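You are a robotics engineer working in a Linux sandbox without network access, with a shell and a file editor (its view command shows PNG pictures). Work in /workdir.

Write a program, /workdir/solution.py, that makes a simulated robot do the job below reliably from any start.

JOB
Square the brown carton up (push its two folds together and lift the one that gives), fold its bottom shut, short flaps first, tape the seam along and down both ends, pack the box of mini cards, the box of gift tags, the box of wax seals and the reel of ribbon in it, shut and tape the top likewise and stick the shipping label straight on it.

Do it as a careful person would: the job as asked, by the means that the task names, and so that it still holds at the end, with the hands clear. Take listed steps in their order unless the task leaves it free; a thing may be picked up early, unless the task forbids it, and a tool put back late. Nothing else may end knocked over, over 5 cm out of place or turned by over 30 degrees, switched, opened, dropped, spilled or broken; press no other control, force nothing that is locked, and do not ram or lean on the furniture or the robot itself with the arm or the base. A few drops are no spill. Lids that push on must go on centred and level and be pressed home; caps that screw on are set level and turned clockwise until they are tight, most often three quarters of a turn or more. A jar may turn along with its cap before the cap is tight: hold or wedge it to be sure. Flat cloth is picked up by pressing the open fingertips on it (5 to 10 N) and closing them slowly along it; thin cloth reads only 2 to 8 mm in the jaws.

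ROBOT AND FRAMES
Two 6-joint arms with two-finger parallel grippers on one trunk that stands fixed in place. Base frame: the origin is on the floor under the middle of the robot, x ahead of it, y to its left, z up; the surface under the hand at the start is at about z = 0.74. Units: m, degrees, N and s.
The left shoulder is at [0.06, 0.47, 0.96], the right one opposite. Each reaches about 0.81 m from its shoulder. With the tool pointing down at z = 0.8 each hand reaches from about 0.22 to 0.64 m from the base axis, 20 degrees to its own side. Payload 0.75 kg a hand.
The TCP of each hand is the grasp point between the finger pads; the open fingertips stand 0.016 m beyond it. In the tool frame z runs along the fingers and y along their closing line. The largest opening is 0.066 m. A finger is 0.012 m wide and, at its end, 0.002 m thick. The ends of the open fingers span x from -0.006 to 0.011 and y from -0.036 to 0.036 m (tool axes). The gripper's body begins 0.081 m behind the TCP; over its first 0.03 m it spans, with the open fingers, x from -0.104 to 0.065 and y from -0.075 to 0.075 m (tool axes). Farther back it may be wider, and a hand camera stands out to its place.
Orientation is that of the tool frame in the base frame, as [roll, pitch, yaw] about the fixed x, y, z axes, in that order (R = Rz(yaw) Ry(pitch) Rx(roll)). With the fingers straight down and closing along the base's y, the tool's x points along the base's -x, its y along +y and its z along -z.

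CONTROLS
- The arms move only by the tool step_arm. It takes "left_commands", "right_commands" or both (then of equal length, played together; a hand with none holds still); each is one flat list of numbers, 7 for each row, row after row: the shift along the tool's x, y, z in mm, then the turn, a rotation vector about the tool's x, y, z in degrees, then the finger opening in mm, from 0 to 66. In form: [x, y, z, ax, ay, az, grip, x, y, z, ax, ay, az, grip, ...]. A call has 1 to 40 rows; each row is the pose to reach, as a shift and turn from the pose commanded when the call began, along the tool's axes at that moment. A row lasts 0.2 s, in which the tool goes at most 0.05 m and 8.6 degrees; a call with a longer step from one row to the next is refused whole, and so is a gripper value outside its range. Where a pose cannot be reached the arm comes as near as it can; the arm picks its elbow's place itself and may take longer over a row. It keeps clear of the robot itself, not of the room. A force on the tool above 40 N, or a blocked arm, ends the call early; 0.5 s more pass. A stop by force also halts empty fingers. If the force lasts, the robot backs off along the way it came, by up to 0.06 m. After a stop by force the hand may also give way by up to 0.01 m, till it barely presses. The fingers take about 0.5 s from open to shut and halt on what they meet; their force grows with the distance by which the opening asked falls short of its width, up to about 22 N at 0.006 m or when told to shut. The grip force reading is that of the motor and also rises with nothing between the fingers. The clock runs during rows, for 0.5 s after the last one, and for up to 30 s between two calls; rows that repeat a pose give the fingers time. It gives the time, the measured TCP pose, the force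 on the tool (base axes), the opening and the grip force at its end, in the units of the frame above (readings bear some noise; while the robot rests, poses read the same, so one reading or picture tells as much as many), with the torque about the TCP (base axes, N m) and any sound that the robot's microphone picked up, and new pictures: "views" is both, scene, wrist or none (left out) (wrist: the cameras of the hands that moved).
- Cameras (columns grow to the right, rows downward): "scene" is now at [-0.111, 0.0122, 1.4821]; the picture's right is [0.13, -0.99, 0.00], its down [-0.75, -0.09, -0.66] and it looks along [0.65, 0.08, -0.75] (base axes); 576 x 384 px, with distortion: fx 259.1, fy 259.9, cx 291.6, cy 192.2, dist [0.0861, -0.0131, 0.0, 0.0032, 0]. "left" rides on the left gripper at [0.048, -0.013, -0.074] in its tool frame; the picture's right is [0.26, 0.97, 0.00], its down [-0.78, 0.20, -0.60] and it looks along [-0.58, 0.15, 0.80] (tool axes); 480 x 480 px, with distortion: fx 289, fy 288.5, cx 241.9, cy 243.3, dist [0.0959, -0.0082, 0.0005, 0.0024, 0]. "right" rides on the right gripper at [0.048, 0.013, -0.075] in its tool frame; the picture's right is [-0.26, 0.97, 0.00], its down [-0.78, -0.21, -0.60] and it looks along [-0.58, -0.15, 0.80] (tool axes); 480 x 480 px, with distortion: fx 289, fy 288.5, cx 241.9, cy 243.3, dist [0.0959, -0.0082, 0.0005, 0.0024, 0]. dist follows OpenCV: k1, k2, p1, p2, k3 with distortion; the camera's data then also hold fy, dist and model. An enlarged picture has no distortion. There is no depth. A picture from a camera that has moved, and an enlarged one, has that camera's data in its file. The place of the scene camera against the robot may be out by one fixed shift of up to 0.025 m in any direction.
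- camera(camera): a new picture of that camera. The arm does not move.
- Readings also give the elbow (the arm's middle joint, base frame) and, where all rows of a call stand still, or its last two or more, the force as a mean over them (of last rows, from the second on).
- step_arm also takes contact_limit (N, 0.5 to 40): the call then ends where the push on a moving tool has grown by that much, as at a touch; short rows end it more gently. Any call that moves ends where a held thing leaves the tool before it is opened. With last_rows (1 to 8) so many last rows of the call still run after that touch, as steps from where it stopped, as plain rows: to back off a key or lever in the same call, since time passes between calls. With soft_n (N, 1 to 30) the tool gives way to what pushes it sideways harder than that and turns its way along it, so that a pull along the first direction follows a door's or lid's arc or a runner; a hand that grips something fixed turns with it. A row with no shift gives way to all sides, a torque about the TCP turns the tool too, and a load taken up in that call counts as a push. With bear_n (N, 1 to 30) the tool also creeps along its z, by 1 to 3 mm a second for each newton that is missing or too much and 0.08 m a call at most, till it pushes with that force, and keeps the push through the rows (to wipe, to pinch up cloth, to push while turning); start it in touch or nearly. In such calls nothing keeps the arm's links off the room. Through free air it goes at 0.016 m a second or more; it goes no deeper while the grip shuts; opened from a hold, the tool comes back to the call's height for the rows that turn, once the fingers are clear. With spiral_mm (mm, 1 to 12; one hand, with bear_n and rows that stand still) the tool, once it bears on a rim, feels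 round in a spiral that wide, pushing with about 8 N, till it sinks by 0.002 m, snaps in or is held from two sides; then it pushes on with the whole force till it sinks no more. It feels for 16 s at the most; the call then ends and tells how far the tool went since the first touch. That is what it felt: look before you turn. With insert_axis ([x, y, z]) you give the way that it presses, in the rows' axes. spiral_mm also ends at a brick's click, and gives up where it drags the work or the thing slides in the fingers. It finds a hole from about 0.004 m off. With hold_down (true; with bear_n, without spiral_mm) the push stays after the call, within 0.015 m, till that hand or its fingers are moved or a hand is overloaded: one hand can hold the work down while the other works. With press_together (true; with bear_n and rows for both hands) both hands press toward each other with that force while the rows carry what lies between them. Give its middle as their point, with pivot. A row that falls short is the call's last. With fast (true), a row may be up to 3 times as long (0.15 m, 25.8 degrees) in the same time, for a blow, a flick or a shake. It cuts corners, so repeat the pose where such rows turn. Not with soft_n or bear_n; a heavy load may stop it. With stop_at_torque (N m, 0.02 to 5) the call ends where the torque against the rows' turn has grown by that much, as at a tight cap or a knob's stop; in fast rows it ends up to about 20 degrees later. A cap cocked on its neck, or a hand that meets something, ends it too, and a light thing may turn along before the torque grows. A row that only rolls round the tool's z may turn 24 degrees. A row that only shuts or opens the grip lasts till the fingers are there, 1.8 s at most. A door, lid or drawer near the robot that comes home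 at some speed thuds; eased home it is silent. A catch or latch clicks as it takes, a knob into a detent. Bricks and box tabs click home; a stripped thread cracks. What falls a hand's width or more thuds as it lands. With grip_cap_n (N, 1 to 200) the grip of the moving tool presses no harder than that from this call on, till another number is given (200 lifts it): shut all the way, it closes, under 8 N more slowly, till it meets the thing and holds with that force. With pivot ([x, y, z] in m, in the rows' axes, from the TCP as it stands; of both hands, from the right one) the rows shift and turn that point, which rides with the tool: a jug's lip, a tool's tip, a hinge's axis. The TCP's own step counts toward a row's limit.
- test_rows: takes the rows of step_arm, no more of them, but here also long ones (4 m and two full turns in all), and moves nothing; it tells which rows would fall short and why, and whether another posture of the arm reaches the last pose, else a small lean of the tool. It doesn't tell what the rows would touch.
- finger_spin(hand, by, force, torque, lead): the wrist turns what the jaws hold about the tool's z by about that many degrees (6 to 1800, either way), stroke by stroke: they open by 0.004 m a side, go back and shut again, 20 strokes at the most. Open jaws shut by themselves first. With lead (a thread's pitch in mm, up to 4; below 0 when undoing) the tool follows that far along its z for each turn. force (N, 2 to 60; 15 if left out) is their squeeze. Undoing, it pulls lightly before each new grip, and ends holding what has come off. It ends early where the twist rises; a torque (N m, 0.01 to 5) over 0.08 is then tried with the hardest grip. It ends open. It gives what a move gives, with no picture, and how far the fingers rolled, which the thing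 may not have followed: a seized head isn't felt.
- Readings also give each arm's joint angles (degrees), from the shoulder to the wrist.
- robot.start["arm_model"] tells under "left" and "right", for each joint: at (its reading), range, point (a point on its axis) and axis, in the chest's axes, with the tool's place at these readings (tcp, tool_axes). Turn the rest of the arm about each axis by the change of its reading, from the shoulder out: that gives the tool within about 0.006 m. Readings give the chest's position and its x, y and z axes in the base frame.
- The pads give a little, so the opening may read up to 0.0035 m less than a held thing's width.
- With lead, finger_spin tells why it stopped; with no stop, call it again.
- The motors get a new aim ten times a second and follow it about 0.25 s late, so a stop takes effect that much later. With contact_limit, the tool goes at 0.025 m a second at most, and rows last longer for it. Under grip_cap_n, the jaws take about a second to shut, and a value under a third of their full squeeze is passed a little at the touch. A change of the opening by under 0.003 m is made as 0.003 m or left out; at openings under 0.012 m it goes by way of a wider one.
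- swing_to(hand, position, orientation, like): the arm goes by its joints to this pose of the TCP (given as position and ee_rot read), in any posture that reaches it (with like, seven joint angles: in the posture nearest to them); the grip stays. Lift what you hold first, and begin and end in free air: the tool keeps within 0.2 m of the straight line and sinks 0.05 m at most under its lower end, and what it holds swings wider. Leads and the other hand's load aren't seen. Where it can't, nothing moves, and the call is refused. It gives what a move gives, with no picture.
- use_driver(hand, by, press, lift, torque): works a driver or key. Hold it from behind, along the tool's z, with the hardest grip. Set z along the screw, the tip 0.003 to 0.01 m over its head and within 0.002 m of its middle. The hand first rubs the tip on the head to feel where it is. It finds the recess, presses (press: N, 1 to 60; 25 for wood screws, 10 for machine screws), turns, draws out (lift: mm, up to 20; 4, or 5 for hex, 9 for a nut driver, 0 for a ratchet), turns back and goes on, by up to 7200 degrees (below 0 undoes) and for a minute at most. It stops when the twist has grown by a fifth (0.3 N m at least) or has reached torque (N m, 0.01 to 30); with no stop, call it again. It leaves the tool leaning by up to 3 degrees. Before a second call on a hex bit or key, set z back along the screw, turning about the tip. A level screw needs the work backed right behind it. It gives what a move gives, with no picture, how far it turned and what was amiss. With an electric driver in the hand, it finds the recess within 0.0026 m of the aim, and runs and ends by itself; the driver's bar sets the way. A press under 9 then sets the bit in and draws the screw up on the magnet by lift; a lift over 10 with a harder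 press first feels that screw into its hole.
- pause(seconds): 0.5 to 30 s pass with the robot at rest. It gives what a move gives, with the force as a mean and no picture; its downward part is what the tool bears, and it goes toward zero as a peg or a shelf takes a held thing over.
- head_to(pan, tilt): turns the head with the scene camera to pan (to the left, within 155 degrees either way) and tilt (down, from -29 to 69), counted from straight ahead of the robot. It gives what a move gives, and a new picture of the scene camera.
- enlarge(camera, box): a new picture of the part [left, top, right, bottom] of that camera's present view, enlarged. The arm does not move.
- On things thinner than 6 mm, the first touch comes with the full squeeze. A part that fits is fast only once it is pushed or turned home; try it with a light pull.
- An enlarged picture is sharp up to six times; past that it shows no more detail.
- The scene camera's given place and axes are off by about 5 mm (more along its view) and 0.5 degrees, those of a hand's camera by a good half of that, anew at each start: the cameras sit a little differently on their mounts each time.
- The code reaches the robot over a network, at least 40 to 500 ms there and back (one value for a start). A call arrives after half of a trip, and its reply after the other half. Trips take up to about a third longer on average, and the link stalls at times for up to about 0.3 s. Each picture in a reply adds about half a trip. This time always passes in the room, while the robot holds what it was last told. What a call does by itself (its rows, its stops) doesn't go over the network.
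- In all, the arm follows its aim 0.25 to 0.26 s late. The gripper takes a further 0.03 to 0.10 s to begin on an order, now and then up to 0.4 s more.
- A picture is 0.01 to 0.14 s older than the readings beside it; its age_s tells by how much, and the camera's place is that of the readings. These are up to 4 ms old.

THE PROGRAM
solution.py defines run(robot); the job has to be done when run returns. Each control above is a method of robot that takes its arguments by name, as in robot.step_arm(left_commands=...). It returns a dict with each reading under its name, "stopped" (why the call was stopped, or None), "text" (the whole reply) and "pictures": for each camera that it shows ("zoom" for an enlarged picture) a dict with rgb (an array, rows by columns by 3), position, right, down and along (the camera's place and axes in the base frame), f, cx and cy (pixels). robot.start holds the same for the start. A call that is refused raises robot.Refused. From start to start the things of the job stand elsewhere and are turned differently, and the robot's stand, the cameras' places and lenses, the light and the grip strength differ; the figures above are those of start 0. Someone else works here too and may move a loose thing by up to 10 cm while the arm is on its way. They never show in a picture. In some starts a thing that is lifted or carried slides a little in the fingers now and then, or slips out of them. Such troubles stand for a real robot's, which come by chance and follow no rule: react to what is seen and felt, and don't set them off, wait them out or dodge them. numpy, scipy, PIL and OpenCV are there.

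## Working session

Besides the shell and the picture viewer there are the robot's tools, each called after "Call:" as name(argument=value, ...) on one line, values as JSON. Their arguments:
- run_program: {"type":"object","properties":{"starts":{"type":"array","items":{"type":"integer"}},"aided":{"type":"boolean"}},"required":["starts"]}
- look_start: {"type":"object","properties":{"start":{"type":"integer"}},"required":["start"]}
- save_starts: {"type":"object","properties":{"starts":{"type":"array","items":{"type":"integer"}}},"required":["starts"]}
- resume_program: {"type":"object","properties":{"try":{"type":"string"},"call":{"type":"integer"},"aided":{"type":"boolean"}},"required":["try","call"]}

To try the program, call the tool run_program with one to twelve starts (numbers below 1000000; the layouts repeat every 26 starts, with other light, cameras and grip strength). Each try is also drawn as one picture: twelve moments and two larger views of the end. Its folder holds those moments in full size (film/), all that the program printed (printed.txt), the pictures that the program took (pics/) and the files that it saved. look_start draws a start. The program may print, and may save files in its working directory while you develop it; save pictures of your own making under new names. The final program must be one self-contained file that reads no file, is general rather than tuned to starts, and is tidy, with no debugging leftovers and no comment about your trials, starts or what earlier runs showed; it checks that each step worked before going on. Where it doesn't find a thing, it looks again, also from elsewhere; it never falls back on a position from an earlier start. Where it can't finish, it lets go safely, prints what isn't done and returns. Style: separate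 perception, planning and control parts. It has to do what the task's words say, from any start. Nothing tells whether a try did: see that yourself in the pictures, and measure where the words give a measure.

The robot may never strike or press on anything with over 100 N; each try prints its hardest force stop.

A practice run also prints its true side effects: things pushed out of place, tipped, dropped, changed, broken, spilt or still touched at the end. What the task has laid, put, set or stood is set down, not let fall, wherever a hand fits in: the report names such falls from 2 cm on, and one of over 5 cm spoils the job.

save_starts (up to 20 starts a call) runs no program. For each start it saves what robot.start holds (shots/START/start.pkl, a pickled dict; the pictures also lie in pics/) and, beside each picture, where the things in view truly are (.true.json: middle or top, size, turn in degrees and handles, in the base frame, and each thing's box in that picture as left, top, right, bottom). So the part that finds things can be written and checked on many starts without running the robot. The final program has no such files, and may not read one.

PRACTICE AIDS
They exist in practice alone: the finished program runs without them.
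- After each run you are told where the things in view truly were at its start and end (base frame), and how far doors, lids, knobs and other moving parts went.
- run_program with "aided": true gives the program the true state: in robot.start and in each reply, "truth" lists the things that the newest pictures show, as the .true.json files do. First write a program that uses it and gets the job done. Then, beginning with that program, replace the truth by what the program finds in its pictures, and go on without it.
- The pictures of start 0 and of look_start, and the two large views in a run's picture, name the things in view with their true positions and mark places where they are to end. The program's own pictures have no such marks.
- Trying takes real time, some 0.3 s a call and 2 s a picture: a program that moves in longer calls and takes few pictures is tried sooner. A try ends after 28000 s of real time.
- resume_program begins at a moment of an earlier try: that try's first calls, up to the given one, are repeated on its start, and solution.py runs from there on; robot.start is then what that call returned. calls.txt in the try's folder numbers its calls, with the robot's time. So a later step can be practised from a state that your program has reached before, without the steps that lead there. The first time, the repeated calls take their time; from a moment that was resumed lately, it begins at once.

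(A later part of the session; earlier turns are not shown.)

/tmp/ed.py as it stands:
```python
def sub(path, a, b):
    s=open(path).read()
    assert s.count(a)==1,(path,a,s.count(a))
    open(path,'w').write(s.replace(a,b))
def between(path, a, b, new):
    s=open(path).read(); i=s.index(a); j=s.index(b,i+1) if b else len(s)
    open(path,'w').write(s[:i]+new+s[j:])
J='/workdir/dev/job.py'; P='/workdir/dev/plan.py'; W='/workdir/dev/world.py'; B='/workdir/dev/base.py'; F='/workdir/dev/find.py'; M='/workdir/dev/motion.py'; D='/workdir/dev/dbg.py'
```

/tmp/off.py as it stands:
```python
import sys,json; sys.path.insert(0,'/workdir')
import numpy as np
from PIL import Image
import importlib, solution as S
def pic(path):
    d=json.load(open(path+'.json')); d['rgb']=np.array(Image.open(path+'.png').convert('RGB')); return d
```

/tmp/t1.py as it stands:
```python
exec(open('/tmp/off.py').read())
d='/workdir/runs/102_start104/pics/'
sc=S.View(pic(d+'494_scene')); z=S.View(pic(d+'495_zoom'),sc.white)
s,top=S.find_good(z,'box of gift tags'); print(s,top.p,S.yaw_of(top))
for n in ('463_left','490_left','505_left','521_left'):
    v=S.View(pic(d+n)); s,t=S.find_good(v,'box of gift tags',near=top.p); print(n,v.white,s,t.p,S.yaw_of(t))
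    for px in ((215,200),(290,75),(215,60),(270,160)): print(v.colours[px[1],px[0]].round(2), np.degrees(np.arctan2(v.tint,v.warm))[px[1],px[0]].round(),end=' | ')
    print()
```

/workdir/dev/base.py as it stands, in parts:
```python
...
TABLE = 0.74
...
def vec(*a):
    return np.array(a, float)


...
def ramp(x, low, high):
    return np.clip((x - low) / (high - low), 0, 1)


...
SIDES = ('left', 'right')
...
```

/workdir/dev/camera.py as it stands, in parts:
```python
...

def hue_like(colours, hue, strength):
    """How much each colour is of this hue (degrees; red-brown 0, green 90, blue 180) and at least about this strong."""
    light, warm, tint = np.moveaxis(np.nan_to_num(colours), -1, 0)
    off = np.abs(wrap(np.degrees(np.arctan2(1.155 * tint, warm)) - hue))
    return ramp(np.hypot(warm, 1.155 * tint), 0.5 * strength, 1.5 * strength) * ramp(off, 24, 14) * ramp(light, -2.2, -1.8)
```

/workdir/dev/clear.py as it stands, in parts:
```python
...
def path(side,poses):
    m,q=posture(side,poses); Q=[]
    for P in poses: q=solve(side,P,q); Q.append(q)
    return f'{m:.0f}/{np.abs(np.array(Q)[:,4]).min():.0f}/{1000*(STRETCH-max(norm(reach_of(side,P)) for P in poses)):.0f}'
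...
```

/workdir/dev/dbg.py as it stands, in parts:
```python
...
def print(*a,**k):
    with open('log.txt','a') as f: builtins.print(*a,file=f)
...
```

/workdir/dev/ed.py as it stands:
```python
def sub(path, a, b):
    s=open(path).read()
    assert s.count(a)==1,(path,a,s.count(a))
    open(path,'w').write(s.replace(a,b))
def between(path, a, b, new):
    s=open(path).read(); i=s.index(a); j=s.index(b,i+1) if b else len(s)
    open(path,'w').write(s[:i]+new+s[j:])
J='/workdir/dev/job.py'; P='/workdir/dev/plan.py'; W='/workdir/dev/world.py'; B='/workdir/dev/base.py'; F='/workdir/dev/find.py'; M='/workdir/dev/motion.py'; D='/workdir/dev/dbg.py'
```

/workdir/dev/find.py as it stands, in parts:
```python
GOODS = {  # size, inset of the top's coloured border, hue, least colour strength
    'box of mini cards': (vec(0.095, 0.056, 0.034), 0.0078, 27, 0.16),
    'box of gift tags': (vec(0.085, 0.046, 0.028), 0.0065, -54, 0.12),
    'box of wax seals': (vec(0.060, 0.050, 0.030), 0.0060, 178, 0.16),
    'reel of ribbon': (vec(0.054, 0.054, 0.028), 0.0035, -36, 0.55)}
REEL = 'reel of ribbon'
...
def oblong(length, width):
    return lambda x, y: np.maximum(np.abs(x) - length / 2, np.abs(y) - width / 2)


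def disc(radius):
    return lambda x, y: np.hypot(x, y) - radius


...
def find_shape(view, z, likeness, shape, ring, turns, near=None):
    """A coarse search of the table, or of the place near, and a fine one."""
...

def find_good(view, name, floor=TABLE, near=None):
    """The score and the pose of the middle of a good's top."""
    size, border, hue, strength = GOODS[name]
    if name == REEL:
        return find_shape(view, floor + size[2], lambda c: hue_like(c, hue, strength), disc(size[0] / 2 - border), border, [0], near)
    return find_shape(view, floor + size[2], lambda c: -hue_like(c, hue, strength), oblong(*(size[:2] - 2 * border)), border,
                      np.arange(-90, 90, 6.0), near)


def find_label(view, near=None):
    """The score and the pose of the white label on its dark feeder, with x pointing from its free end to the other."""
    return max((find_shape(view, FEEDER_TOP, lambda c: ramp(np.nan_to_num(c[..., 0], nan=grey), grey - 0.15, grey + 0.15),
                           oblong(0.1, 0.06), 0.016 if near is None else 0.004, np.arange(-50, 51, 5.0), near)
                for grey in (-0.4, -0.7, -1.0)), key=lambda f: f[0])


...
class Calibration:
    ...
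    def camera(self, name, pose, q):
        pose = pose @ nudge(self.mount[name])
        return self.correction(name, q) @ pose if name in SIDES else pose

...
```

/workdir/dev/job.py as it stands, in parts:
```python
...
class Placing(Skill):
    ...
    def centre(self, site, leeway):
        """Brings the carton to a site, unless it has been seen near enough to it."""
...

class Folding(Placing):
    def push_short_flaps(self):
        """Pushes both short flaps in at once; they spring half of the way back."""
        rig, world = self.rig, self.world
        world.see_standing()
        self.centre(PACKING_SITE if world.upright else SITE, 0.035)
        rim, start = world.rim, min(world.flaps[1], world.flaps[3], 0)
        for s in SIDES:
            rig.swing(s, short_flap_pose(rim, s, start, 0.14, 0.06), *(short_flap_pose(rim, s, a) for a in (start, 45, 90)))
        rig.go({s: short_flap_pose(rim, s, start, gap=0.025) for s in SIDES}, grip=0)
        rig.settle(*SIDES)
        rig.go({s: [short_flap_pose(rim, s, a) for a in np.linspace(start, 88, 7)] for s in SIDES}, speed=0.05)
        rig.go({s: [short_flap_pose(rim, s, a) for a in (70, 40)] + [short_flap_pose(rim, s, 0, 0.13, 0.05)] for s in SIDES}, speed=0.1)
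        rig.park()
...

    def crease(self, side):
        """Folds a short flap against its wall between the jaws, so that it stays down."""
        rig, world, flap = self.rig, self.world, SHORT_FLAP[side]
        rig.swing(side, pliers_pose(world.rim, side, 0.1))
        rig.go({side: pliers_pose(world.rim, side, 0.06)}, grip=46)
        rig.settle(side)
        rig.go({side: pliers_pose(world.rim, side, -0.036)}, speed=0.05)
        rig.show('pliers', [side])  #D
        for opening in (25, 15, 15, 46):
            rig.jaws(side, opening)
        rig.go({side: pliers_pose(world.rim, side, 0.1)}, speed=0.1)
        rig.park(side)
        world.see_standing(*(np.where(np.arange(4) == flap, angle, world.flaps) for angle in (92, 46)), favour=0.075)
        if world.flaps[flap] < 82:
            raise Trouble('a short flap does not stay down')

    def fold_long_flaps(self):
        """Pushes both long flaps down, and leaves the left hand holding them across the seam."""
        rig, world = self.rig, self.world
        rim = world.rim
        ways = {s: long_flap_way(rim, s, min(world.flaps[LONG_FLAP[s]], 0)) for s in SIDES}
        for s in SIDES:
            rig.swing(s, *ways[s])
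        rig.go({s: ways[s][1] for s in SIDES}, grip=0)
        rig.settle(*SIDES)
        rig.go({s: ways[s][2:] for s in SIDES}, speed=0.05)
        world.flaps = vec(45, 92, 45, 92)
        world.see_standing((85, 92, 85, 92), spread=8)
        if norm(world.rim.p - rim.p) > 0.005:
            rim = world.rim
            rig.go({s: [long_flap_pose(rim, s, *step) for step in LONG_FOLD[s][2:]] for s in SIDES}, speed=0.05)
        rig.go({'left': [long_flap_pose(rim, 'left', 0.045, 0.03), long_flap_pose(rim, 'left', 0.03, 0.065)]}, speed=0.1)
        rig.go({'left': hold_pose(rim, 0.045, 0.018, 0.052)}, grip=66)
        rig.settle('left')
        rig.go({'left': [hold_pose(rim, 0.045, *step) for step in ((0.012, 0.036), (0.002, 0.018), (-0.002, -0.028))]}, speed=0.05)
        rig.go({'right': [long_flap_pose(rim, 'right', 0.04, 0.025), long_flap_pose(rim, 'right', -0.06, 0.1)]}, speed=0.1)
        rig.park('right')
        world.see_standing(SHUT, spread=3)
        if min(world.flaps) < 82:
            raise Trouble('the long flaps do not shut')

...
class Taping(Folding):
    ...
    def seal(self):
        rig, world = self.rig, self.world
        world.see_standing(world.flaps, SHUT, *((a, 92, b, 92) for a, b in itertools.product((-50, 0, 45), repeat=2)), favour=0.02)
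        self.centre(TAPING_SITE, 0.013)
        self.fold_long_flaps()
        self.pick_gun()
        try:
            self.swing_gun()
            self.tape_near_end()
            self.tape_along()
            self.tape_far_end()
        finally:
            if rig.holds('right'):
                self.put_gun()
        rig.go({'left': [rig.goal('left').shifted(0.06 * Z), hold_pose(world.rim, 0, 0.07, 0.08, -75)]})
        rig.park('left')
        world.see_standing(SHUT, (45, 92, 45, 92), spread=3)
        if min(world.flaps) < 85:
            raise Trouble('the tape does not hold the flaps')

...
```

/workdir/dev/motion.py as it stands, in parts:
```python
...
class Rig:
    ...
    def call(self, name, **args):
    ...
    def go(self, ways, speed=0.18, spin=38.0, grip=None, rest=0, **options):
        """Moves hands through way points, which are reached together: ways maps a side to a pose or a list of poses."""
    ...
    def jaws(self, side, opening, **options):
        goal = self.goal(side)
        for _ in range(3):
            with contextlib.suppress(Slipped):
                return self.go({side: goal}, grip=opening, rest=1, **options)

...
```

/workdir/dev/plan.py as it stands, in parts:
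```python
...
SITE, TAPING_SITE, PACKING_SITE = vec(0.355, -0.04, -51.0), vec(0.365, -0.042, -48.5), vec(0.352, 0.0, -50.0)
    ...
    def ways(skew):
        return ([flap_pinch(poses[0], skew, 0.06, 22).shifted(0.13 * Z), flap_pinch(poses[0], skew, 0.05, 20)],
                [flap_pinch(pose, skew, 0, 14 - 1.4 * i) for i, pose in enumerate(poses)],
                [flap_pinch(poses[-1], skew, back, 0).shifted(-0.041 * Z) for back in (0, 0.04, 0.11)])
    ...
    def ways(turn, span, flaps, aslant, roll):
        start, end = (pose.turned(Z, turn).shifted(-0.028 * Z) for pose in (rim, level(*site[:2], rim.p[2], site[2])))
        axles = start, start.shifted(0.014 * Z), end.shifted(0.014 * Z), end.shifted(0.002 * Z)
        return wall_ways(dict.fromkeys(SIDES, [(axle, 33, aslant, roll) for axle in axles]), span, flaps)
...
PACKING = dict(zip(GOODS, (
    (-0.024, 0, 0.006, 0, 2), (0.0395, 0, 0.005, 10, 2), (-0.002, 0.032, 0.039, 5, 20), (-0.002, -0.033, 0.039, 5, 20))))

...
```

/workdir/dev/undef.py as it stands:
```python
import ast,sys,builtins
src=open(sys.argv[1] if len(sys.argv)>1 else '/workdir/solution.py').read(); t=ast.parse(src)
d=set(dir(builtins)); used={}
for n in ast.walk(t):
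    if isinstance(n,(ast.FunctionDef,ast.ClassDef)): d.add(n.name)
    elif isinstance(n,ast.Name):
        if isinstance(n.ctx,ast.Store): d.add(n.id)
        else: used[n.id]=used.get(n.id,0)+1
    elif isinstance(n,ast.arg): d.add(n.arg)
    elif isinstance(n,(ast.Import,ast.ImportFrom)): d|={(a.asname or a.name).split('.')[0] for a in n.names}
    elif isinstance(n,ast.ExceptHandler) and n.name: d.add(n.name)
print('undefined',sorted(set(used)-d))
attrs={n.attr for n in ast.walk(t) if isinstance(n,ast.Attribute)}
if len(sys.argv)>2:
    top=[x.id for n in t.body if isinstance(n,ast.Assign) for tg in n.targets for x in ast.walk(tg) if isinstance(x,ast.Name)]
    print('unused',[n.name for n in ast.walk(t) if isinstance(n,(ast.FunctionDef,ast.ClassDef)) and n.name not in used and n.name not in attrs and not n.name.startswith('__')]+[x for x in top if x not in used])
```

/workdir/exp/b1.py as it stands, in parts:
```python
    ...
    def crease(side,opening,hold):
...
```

View /workdir/runs/102_start115/film.png

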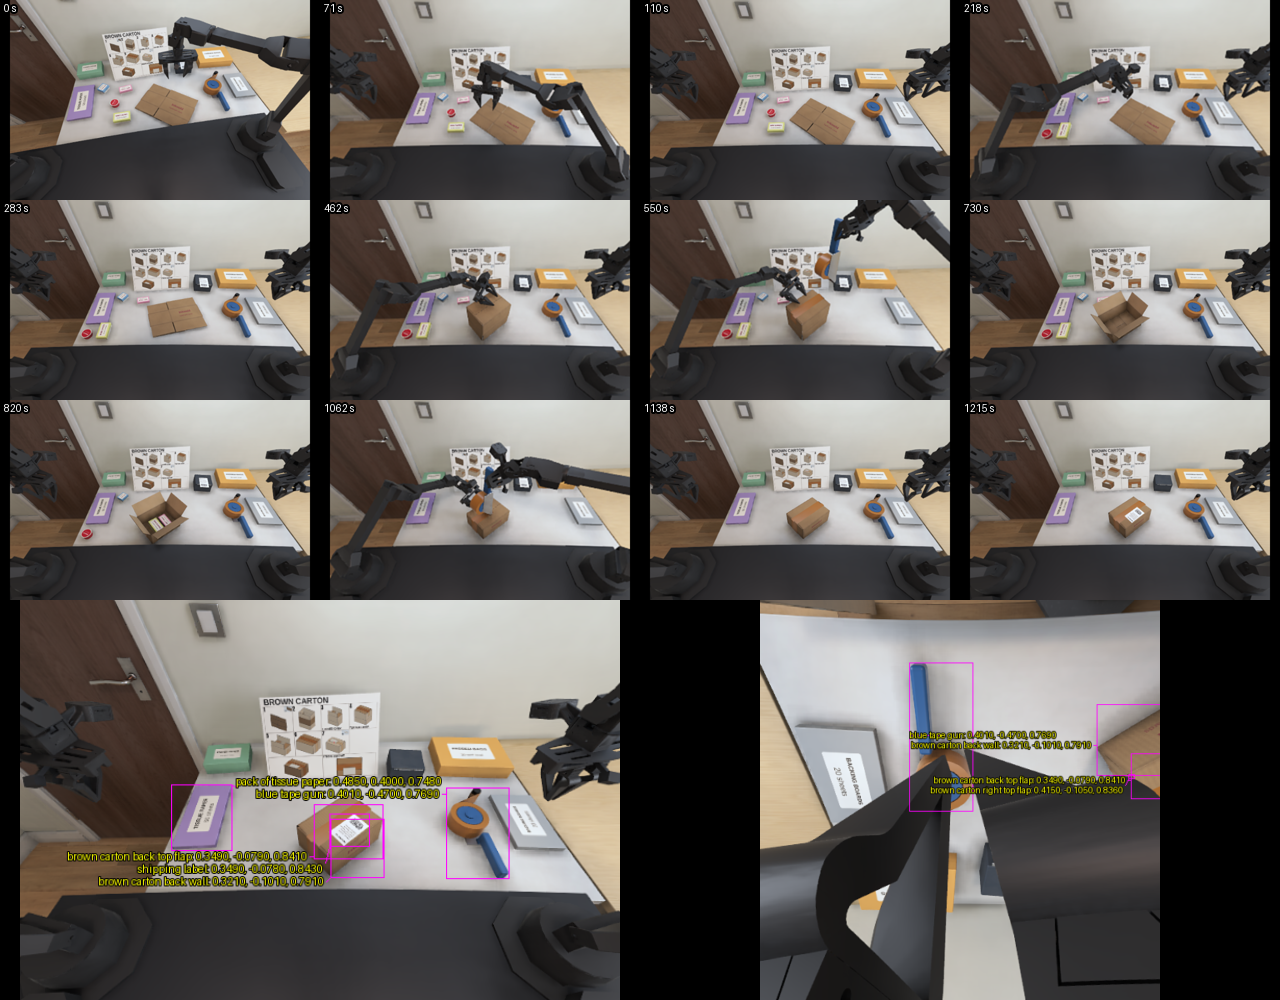

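```bash
cd /workdir && python3 - <<'E'
L=[l.split() for l in open('runs/102_start115/calls.txt')]
m={'step_arm':'s','swing_to':'W','enlarge':'e','head_to':'H','camera':'c','pause':'p','test_rows':'t'}
s=''.join(m[l[3]] for l in L)
for i in range(60,len(s),100): print(i+1,L[i][1],s[i:i+100])
E
python3 - <<'E'
import sys; sys.path.insert(0,'/workdir/dev')
from ed import *
C='/workdir/dev/camera.py'
sub(C,'''def hue_like(colours, hue, strength):
    """How much each colour is of this hue (degrees; red-brown 0, green 90, blue 180) and at least about this strong."""''',
'''def hue_like(colours, hue, strength, within=19):
    """How much each colour is near this hue (degrees; red-brown 0, green 90, blue 180) and at least about this strong."""''')
sub(C,"ramp(off, 24, 14)","ramp(off - within, 5, -5)")
between(F,'def find_good(','def find_label(','''def find_good(view, name, near=None):
    """The score and the pose of the middle of a good's top. A hand's view of a place near it has less sure colours."""
    size, border, hue, strength = GOODS[name]

    def coloured(colours):
        return hue_like(colours, hue, strength, 19 if near is None else 36)

    if name == REEL:
        return find_shape(view, TABLE + size[2], coloured, disc(size[0] / 2 - border), border, [0], near)
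    return find_shape(view, TABLE + size[2], lambda c: -coloured(c), oblong(*(size[:2] - 2 * border)), border,
                      np.arange(-90, 90, 6.0), near)


''')
sub(P,"(-0.024, 0, 0.006, 0, 2), (0.0395, 0, 0.005, 10, 2)","(-0.021, 0, 0.006, 0, 2), (0.0425, 0, 0.005, 10, 2)")
sub(J,'''    def crease(self, side):
        """Folds a short flap against its wall between the jaws, so that it stays down."""''','''    def crease(self, side, opening=21):
        """Folds a short flap against its wall between the jaws, and holds it there for so long that it stays down."""''')
sub(J,'''        for opening in (25, 15, 15, 46):
            rig.jaws(side, opening)
''','''        for step in (opening + 10, opening, opening):
            rig.jaws(side, step)
        rig.call('pause', seconds=12)
        rig.jaws(side, 46)
''')
sub(J,'''class Folding(Placing):
''','''class Folding(Placing):
    def __init__(self, world):
        super().__init__(world)
        self.jammed = False

''')
sub(J,'''        rig.go({s: ways[s][2:] for s in SIDES}, speed=0.05)
        world.flaps = vec(45''','''        self.jammed = True
        rig.go({s: ways[s][2:] for s in SIDES}, speed=0.05)
        self.jammed = False
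        world.flaps = vec(45''')
sub(J,'''        self.centre(TAPING_SITE, 0.013)
''','''        if self.jammed:
            self.jammed = False
            for side in SIDES:
                self.crease(side, 15)
        self.centre(TAPING_SITE, 0.013)
''')
E
grep -n "find_good(" dev/*.py | grep -v "^dev/dbg\|tidy" | cut -c1-170; sed -n 1,60p dev/motion.py | grep -v "#D$"
```

```text
61 100.3 HeHeHeWssscsssssWsssssssWHeHeWsssscssssssWssssssWHeHeWWssssssWsWHeHeHeHeWWssssssWWHeHeWWesssssssssss
161 314.6 essssessssessssesepsWWeWssssssssssWeeWWssssssWWeWsssssssssWeWsssssssssWeeWWsssssessssssWeHeWssssesss
261 482.1 sesesessssssssssssssssssssssssesssssWsWeeWscWeWsWssssssssWWeWsWsssssssssWWeeWsWssssssssWWeWWssssssWW
361 706.1 eeWWssssssWWeeHeeWscWWssscssssssWssssssWeHeeWscWWssscssssWsssssssWeHeWssscsssssWsssssssWeHeWsssscsss
461 867.9 ssWssssssWeWWssssssWWeWssssssssssWeWsssssssssssWeeWsWssssssssWWeWWssssessssssWeHeWsssessssesesesssss
561 1043.3 sssssssssssssssssssessssssWsWeeWscWeHeHeHeWssssssssssssWssssssssssWssssWee
dev/find.py:61:def find_good(view, name, near=None):
dev/job.py:56:        score, seen = find_good(self.world.eyes.hand(side), name, near=top.p)
dev/world.py:111:            found.update({name: max(found[name], find_good(view, name), key=lambda f: f[0]) for name in missing})
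dev/world.py:117:            found.update({name: max(found[name], find_good(view, name, near=spot), key=lambda f: f[0]) for name in missing})
class Arm:
    """Turns the pose that is wanted of one arm into the pose to command, allowing for its sag and friction."""

    def __init__(self, side, pose, sent, joints):
        self.side, self.goal, self.sent, self.joints = side, pose, sent, joints
        self.trim, self.drag = Pose(np.zeros(3)), np.zeros(2)

    def aim(self, goal, zero):
        q = solve(self.side, Pose(goal.p + self.trim.p, self.trim.R @ goal.R), self.joints)
        self.drag = np.clip(self.drag + (q - self.joints)[1:3] / 0.2, -1, 1)
        self.joints = q
        elbow, wrist, tool = chain(self.side, q)
        moment = 8.1 * elbow + 11.9 * wrist + 0.81 * tool.R[:, 2] - 20 * SHOULDER[self.side]
        load = moment @ heading(SIGN[self.side] * q[0])
        lead = vec(0.55 + 0.07 * abs(load), 0.45) * self.drag - vec(0.085 * load, 0.05)
        return chain(self.side, q - zero + vec(0, *lead, 0, 0, 0))[2]


class Rig:
    """The robot, commanded and read in true poses of the base frame."""

    def __init__(self, robot):
        self.robot, self.last, self.calibration = robot, robot.start, Calibration()
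        self.arm, self.heard = {}, ''
        self.grip = {s: 1000 * self.width(s) for s in SIDES}
        for s in SIDES:
            self.restart(s)

    def restart(self, side):
        self.arm[side] = Arm(side, self.pose(side), self.reading(side), self.joints(side) + self.calibration.zero[side])

    def reading(self, side):
        return Pose(self.last[side + '_position'], Rotation.from_euler('xyz', self.last[side + '_ee_rot'], degrees=True).as_matrix())

    def pose(self, side):
        return self.calibration.correction(side, self.joints(side)) @ self.reading(side)

    def tip(self, side):
        return self.pose(side) @ TIP

    def goal(self, side):
        return self.arm[side].goal

    def joints(self, side):
        return np.delete(np.array(self.last[side + '_joint angles'], float), 2)

    def force(self, side):
        return np.array(self.last[side + '_force'], float)

    def width(self, side):
        return self.last[side + '_grip_width']

    def holds(self, side):
        return self.grip[side] == 0 and self.width(side) > 0.001

    def call(self, name, **args):
        try:
            reply = getattr(self.robot, name)(**args)
        except self.robot.Refused as refusal:
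            raise Refusal('the robot refused a move (%s)' % refusal)
```

```bash
cd /workdir && python3 dev/final.py && sed -i "s/S.find_good(z,'box of gift tags')/S.find_good(z,'box of gift tags')/" /tmp/t1.py && python3 /tmp/t1.py | grep -v "^\["
```

```text
undefined []
unused []
2126 lines; 0 over 140; 22 over 130
0.86227375 [0.2906 0.3326 0.768 ] 61.0
463_left [5.228084   0.06650107 0.01261361] 0.4302307 [0.2925 0.3285 0.768 ] 64.0
490_left [4.970737   0.15538076 0.01533603] 0.7439892 [0.2885 0.3245 0.768 ] 62.0
505_left [4.846936   0.15291539 0.01486871] 0.75471467 [0.2885 0.3245 0.768 ] 62.0
521_left [4.95033    0.16300876 0.01499961] 0.71207786 [0.2885 0.3245 0.768 ] 62.0
```

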